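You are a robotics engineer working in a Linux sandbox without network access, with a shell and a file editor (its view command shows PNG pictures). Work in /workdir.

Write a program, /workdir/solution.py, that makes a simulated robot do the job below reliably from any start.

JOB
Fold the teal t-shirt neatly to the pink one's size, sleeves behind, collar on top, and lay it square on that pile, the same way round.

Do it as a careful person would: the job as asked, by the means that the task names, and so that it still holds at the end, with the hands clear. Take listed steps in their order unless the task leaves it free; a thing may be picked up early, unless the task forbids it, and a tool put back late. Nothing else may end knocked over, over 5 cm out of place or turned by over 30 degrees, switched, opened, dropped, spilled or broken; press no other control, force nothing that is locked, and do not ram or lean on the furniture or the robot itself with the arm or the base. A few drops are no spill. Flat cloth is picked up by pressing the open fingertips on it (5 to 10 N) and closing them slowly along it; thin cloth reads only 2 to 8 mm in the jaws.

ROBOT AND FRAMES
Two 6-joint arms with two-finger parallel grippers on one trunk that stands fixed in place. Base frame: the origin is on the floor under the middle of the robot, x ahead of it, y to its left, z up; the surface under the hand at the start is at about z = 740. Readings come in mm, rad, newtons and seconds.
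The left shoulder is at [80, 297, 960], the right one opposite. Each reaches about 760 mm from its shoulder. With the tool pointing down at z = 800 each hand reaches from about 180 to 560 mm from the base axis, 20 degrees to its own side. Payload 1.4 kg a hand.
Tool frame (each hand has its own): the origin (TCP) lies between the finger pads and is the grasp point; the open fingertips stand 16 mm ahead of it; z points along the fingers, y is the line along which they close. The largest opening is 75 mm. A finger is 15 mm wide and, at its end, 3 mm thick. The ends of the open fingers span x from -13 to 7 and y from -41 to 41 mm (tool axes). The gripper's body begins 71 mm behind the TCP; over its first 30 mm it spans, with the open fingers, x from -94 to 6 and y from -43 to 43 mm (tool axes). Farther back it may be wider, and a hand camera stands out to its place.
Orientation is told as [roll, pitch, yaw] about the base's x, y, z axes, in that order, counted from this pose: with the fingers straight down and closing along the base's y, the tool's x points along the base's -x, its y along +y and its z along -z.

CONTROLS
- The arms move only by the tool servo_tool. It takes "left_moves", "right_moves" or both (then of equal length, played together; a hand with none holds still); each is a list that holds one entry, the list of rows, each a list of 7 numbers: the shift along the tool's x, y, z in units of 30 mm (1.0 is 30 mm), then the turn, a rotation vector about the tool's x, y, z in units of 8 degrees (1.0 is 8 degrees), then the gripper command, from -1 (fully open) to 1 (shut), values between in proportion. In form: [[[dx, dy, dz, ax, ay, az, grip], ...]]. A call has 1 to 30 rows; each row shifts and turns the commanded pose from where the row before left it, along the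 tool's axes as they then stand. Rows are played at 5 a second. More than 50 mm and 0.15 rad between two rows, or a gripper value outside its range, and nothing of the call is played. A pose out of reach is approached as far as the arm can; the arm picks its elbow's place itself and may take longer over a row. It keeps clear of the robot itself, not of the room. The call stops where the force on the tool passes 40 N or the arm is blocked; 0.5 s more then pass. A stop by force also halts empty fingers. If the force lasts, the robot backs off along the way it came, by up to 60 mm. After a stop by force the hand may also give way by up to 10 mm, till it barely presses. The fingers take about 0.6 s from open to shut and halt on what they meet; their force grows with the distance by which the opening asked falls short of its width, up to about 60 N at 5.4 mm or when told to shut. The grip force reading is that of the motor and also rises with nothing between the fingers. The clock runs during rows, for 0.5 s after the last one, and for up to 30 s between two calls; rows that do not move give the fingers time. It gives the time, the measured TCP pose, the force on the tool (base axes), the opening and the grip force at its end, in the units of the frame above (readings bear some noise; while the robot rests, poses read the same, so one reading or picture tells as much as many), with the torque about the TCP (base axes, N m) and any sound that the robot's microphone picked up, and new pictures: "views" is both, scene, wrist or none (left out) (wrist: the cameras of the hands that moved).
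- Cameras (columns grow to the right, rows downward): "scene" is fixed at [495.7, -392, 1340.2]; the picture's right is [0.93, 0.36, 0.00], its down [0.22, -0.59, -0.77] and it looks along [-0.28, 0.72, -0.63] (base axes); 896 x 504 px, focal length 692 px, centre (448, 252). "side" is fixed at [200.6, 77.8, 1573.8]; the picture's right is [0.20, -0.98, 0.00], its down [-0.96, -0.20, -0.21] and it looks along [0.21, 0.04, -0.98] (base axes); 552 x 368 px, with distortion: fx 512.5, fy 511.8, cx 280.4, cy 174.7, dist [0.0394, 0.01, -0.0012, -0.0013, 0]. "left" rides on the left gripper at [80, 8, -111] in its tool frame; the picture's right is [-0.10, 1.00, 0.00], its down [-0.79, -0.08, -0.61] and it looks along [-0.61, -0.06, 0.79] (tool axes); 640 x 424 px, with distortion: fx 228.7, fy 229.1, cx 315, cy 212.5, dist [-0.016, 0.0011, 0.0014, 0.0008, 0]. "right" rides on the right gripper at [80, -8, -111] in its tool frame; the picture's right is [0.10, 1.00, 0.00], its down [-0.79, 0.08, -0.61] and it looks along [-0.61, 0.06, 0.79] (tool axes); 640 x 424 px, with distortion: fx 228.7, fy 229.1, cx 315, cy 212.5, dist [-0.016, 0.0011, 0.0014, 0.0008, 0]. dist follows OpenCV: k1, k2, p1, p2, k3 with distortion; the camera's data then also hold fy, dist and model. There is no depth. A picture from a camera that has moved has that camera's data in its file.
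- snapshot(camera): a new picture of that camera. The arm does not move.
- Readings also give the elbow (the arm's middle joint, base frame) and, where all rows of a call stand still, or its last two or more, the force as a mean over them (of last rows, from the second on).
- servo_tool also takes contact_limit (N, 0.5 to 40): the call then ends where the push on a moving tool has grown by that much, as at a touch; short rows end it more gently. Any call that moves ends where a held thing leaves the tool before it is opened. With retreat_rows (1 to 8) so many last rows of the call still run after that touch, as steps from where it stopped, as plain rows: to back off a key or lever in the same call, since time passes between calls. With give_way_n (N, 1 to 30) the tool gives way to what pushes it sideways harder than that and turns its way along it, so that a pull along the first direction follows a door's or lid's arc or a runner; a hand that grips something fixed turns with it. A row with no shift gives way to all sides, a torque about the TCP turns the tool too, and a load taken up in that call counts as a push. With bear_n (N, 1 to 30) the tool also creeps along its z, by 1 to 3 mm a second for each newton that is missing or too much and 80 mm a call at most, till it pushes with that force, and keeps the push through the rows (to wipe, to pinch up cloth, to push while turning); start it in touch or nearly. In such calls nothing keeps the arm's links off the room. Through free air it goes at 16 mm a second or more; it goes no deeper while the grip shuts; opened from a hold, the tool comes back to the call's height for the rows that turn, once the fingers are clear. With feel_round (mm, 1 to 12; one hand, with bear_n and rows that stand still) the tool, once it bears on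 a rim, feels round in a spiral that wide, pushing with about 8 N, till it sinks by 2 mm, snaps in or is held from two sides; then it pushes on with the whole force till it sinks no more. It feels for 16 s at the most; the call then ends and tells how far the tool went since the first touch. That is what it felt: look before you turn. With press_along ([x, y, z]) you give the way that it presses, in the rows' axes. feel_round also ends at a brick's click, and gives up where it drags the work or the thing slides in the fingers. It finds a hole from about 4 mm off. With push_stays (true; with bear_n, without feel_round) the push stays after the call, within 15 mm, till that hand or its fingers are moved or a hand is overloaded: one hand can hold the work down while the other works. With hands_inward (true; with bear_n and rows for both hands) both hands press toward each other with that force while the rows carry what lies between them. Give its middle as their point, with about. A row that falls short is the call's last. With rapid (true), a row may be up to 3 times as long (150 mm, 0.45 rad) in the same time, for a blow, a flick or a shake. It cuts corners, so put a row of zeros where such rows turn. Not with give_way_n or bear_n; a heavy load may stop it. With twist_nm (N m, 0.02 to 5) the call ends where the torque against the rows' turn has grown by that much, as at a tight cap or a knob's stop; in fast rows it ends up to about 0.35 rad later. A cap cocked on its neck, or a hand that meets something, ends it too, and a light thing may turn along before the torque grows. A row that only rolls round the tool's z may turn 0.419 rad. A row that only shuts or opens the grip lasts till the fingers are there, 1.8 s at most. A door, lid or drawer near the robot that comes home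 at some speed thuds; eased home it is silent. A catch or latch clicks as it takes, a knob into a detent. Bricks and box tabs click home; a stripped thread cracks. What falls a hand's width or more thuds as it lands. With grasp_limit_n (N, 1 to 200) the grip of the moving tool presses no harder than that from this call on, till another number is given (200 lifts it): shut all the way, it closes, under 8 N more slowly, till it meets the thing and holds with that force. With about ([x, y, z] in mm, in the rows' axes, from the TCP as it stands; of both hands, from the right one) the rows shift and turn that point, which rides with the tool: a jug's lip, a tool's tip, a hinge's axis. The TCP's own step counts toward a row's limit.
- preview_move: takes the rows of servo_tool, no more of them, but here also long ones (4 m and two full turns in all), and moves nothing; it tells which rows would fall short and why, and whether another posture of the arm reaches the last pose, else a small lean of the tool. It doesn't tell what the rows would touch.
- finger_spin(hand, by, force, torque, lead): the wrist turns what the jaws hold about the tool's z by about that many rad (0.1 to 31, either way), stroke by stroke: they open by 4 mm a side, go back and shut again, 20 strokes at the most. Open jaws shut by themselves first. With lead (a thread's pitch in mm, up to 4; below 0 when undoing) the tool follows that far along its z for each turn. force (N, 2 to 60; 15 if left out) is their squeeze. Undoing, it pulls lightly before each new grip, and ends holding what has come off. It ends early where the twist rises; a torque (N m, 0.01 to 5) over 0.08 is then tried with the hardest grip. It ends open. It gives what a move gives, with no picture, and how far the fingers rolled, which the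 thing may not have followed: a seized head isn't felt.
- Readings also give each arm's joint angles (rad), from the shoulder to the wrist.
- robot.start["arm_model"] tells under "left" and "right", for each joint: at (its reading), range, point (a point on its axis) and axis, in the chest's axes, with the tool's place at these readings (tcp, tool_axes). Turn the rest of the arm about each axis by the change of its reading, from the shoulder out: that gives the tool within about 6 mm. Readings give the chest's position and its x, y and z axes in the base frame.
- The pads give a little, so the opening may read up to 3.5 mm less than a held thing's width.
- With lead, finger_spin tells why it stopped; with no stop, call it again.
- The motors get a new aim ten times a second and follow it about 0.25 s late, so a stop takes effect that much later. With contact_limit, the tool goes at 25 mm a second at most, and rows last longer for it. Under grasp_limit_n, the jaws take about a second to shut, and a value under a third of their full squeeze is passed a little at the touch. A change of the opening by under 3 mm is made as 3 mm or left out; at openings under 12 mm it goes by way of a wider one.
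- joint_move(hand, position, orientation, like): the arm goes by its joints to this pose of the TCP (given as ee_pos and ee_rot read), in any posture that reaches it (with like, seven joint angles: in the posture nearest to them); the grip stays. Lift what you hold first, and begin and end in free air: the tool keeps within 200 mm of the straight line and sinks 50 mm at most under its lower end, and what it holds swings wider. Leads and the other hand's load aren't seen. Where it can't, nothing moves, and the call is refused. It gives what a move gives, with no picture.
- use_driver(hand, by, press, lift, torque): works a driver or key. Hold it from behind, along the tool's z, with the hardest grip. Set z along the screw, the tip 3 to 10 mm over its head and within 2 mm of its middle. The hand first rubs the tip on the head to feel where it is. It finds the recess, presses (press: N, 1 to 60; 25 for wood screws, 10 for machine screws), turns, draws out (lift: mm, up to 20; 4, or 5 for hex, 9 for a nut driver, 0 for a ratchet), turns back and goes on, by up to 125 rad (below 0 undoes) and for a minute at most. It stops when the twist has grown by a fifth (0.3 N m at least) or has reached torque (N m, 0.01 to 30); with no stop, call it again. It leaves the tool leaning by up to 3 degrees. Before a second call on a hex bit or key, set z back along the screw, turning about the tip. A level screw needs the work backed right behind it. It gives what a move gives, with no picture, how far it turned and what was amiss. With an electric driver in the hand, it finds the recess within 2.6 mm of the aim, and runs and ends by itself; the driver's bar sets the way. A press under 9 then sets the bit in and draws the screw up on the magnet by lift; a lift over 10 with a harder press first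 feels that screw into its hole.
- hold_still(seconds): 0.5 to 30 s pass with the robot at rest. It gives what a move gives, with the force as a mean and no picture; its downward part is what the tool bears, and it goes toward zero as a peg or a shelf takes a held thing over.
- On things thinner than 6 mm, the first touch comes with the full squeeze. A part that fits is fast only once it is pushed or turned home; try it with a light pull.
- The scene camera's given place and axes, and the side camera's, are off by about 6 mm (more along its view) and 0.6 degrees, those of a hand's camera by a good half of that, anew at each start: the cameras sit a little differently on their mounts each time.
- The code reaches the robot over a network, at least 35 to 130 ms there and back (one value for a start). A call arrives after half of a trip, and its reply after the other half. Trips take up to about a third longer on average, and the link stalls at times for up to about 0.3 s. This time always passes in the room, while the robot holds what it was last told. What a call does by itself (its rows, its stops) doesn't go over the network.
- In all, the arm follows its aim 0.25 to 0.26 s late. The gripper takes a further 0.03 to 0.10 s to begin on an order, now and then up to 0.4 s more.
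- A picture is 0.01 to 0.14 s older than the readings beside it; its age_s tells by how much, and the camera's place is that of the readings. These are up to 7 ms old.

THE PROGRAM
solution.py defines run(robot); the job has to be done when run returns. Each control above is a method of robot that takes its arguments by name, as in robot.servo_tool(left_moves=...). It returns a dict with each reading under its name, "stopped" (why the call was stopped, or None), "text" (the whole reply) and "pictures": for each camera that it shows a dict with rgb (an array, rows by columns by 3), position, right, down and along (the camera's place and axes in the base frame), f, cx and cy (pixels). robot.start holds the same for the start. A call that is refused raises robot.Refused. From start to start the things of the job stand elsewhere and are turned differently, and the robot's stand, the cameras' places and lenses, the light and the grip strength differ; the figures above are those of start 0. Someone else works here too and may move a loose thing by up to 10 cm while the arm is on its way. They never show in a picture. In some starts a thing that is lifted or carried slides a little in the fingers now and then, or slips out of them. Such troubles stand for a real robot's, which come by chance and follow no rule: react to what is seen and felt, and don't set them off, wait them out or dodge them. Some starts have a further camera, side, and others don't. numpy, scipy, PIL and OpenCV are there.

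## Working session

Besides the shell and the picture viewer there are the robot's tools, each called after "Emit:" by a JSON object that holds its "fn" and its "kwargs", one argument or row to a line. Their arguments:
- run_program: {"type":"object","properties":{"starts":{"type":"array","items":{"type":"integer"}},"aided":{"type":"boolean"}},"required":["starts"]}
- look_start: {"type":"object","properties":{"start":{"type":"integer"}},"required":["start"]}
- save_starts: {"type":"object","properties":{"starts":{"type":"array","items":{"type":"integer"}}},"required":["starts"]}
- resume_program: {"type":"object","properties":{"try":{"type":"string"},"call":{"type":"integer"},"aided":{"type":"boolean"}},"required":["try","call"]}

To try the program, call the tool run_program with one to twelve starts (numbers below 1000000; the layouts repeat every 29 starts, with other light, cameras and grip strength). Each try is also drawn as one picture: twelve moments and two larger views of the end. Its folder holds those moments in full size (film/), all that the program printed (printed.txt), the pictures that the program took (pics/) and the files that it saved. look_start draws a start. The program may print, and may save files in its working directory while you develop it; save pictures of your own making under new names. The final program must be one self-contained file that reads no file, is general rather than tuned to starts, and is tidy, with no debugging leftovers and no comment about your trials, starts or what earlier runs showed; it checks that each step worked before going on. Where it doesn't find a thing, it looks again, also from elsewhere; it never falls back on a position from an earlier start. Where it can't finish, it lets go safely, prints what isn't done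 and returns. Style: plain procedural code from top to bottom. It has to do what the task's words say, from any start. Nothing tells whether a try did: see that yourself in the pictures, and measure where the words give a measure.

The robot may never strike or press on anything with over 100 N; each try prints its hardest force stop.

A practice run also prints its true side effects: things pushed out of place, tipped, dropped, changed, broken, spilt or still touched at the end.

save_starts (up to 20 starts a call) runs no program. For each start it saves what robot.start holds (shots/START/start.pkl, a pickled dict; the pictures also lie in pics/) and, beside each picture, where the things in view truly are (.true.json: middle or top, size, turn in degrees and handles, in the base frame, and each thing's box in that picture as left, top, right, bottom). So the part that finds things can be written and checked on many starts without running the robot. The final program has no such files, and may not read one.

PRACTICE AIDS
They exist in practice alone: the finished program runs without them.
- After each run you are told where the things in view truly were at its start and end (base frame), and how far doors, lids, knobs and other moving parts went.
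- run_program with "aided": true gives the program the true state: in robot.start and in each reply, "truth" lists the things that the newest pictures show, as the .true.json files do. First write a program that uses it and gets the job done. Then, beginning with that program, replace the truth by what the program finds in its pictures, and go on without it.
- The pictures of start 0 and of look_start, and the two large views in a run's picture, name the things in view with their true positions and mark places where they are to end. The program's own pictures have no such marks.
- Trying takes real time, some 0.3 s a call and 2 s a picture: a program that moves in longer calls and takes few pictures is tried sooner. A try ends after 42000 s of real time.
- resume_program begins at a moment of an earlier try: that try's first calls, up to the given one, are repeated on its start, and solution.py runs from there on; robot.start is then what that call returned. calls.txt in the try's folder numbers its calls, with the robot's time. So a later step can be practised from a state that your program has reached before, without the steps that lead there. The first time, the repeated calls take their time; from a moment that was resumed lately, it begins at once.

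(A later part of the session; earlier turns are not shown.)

```bash
cd /workdir; cat dev/topv.py; for s in 8 13; do grep "match find_shirt frame" runs/010_start$s/log.txt; done; python3 dev/topv.py /tmp/m1.png 4 runs/010_start8/pics/052_left.png runs/010_start8/pics/108_side.png runs/010_start13/pics/074_left.png runs/010_start13/pics/120_side.png runs/009_start12/pics/023_side.png $(ls runs/009_start8/pics/*side.png | sed -n 3p) $(ls runs/009_start25/pics/*side.png | sed -n 3p) $(ls runs/009_start19/pics/*side.png | sed -n 3p)
```

```text
import sys; sys.path.insert(0,'/workdir/dev')
from vis import *
def grid(path,z=746,x=(140,700),y=(-500,450),s=1.25):
    c=load(path); im=np.ascontiguousarray(top(c,z,x,y,s)[:,:,::-1])
    for X in range(200,x[1],100):
        r=int((x[1]-X)/s); im[r,::3]=255; cv2.putText(im,str(X),(2,r-2),0,0.4,(0,255,255),1)
    for Y in range(-400,y[1],100):
        k=int((y[1]-Y)/s)
        if 0<=k<im.shape[1]: im[::3,k]=255; cv2.putText(im,str(Y),(k+2,im.shape[0]-4),0,0.4,(0,255,255),1)
    cv2.putText(im,path.split('runs/')[-1].replace('/pics',''),(40,14),0,0.5,(0,255,255),1); return im
if __name__=='__main__':
    ims=[grid(p) for p in sys.argv[3:]]; n=int(sys.argv[2]); ims+=[ims[0]*0]*(-len(ims)%n)
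    cv2.imwrite(sys.argv[1],np.vstack([np.hstack(ims[i:i+n]) for i in range(0,len(ims),n)]))
    match find_shirt frame [260.4 208.9  -0.7] moved [ 0.3 -1.1  0. ] lean [-2.2 -2.8  6.4] met 1.00 806
    match find_shirt frame [248.  207.4  -0.7] moved [13.   1.4  0. ] lean [-2.8 -0.8 -0.2] met 1.00 714
    match find_shirt frame [217.6 178.3   0.8] moved [1.7 5.3 0. ] lean [-1.4 -0.6  5.3] met 1.00 688
    match find_shirt frame [218.9 190.9   0.8] moved [21.9  5.4  0. ] lean [-1.4  2.4  2.5] met 1.00 755
```

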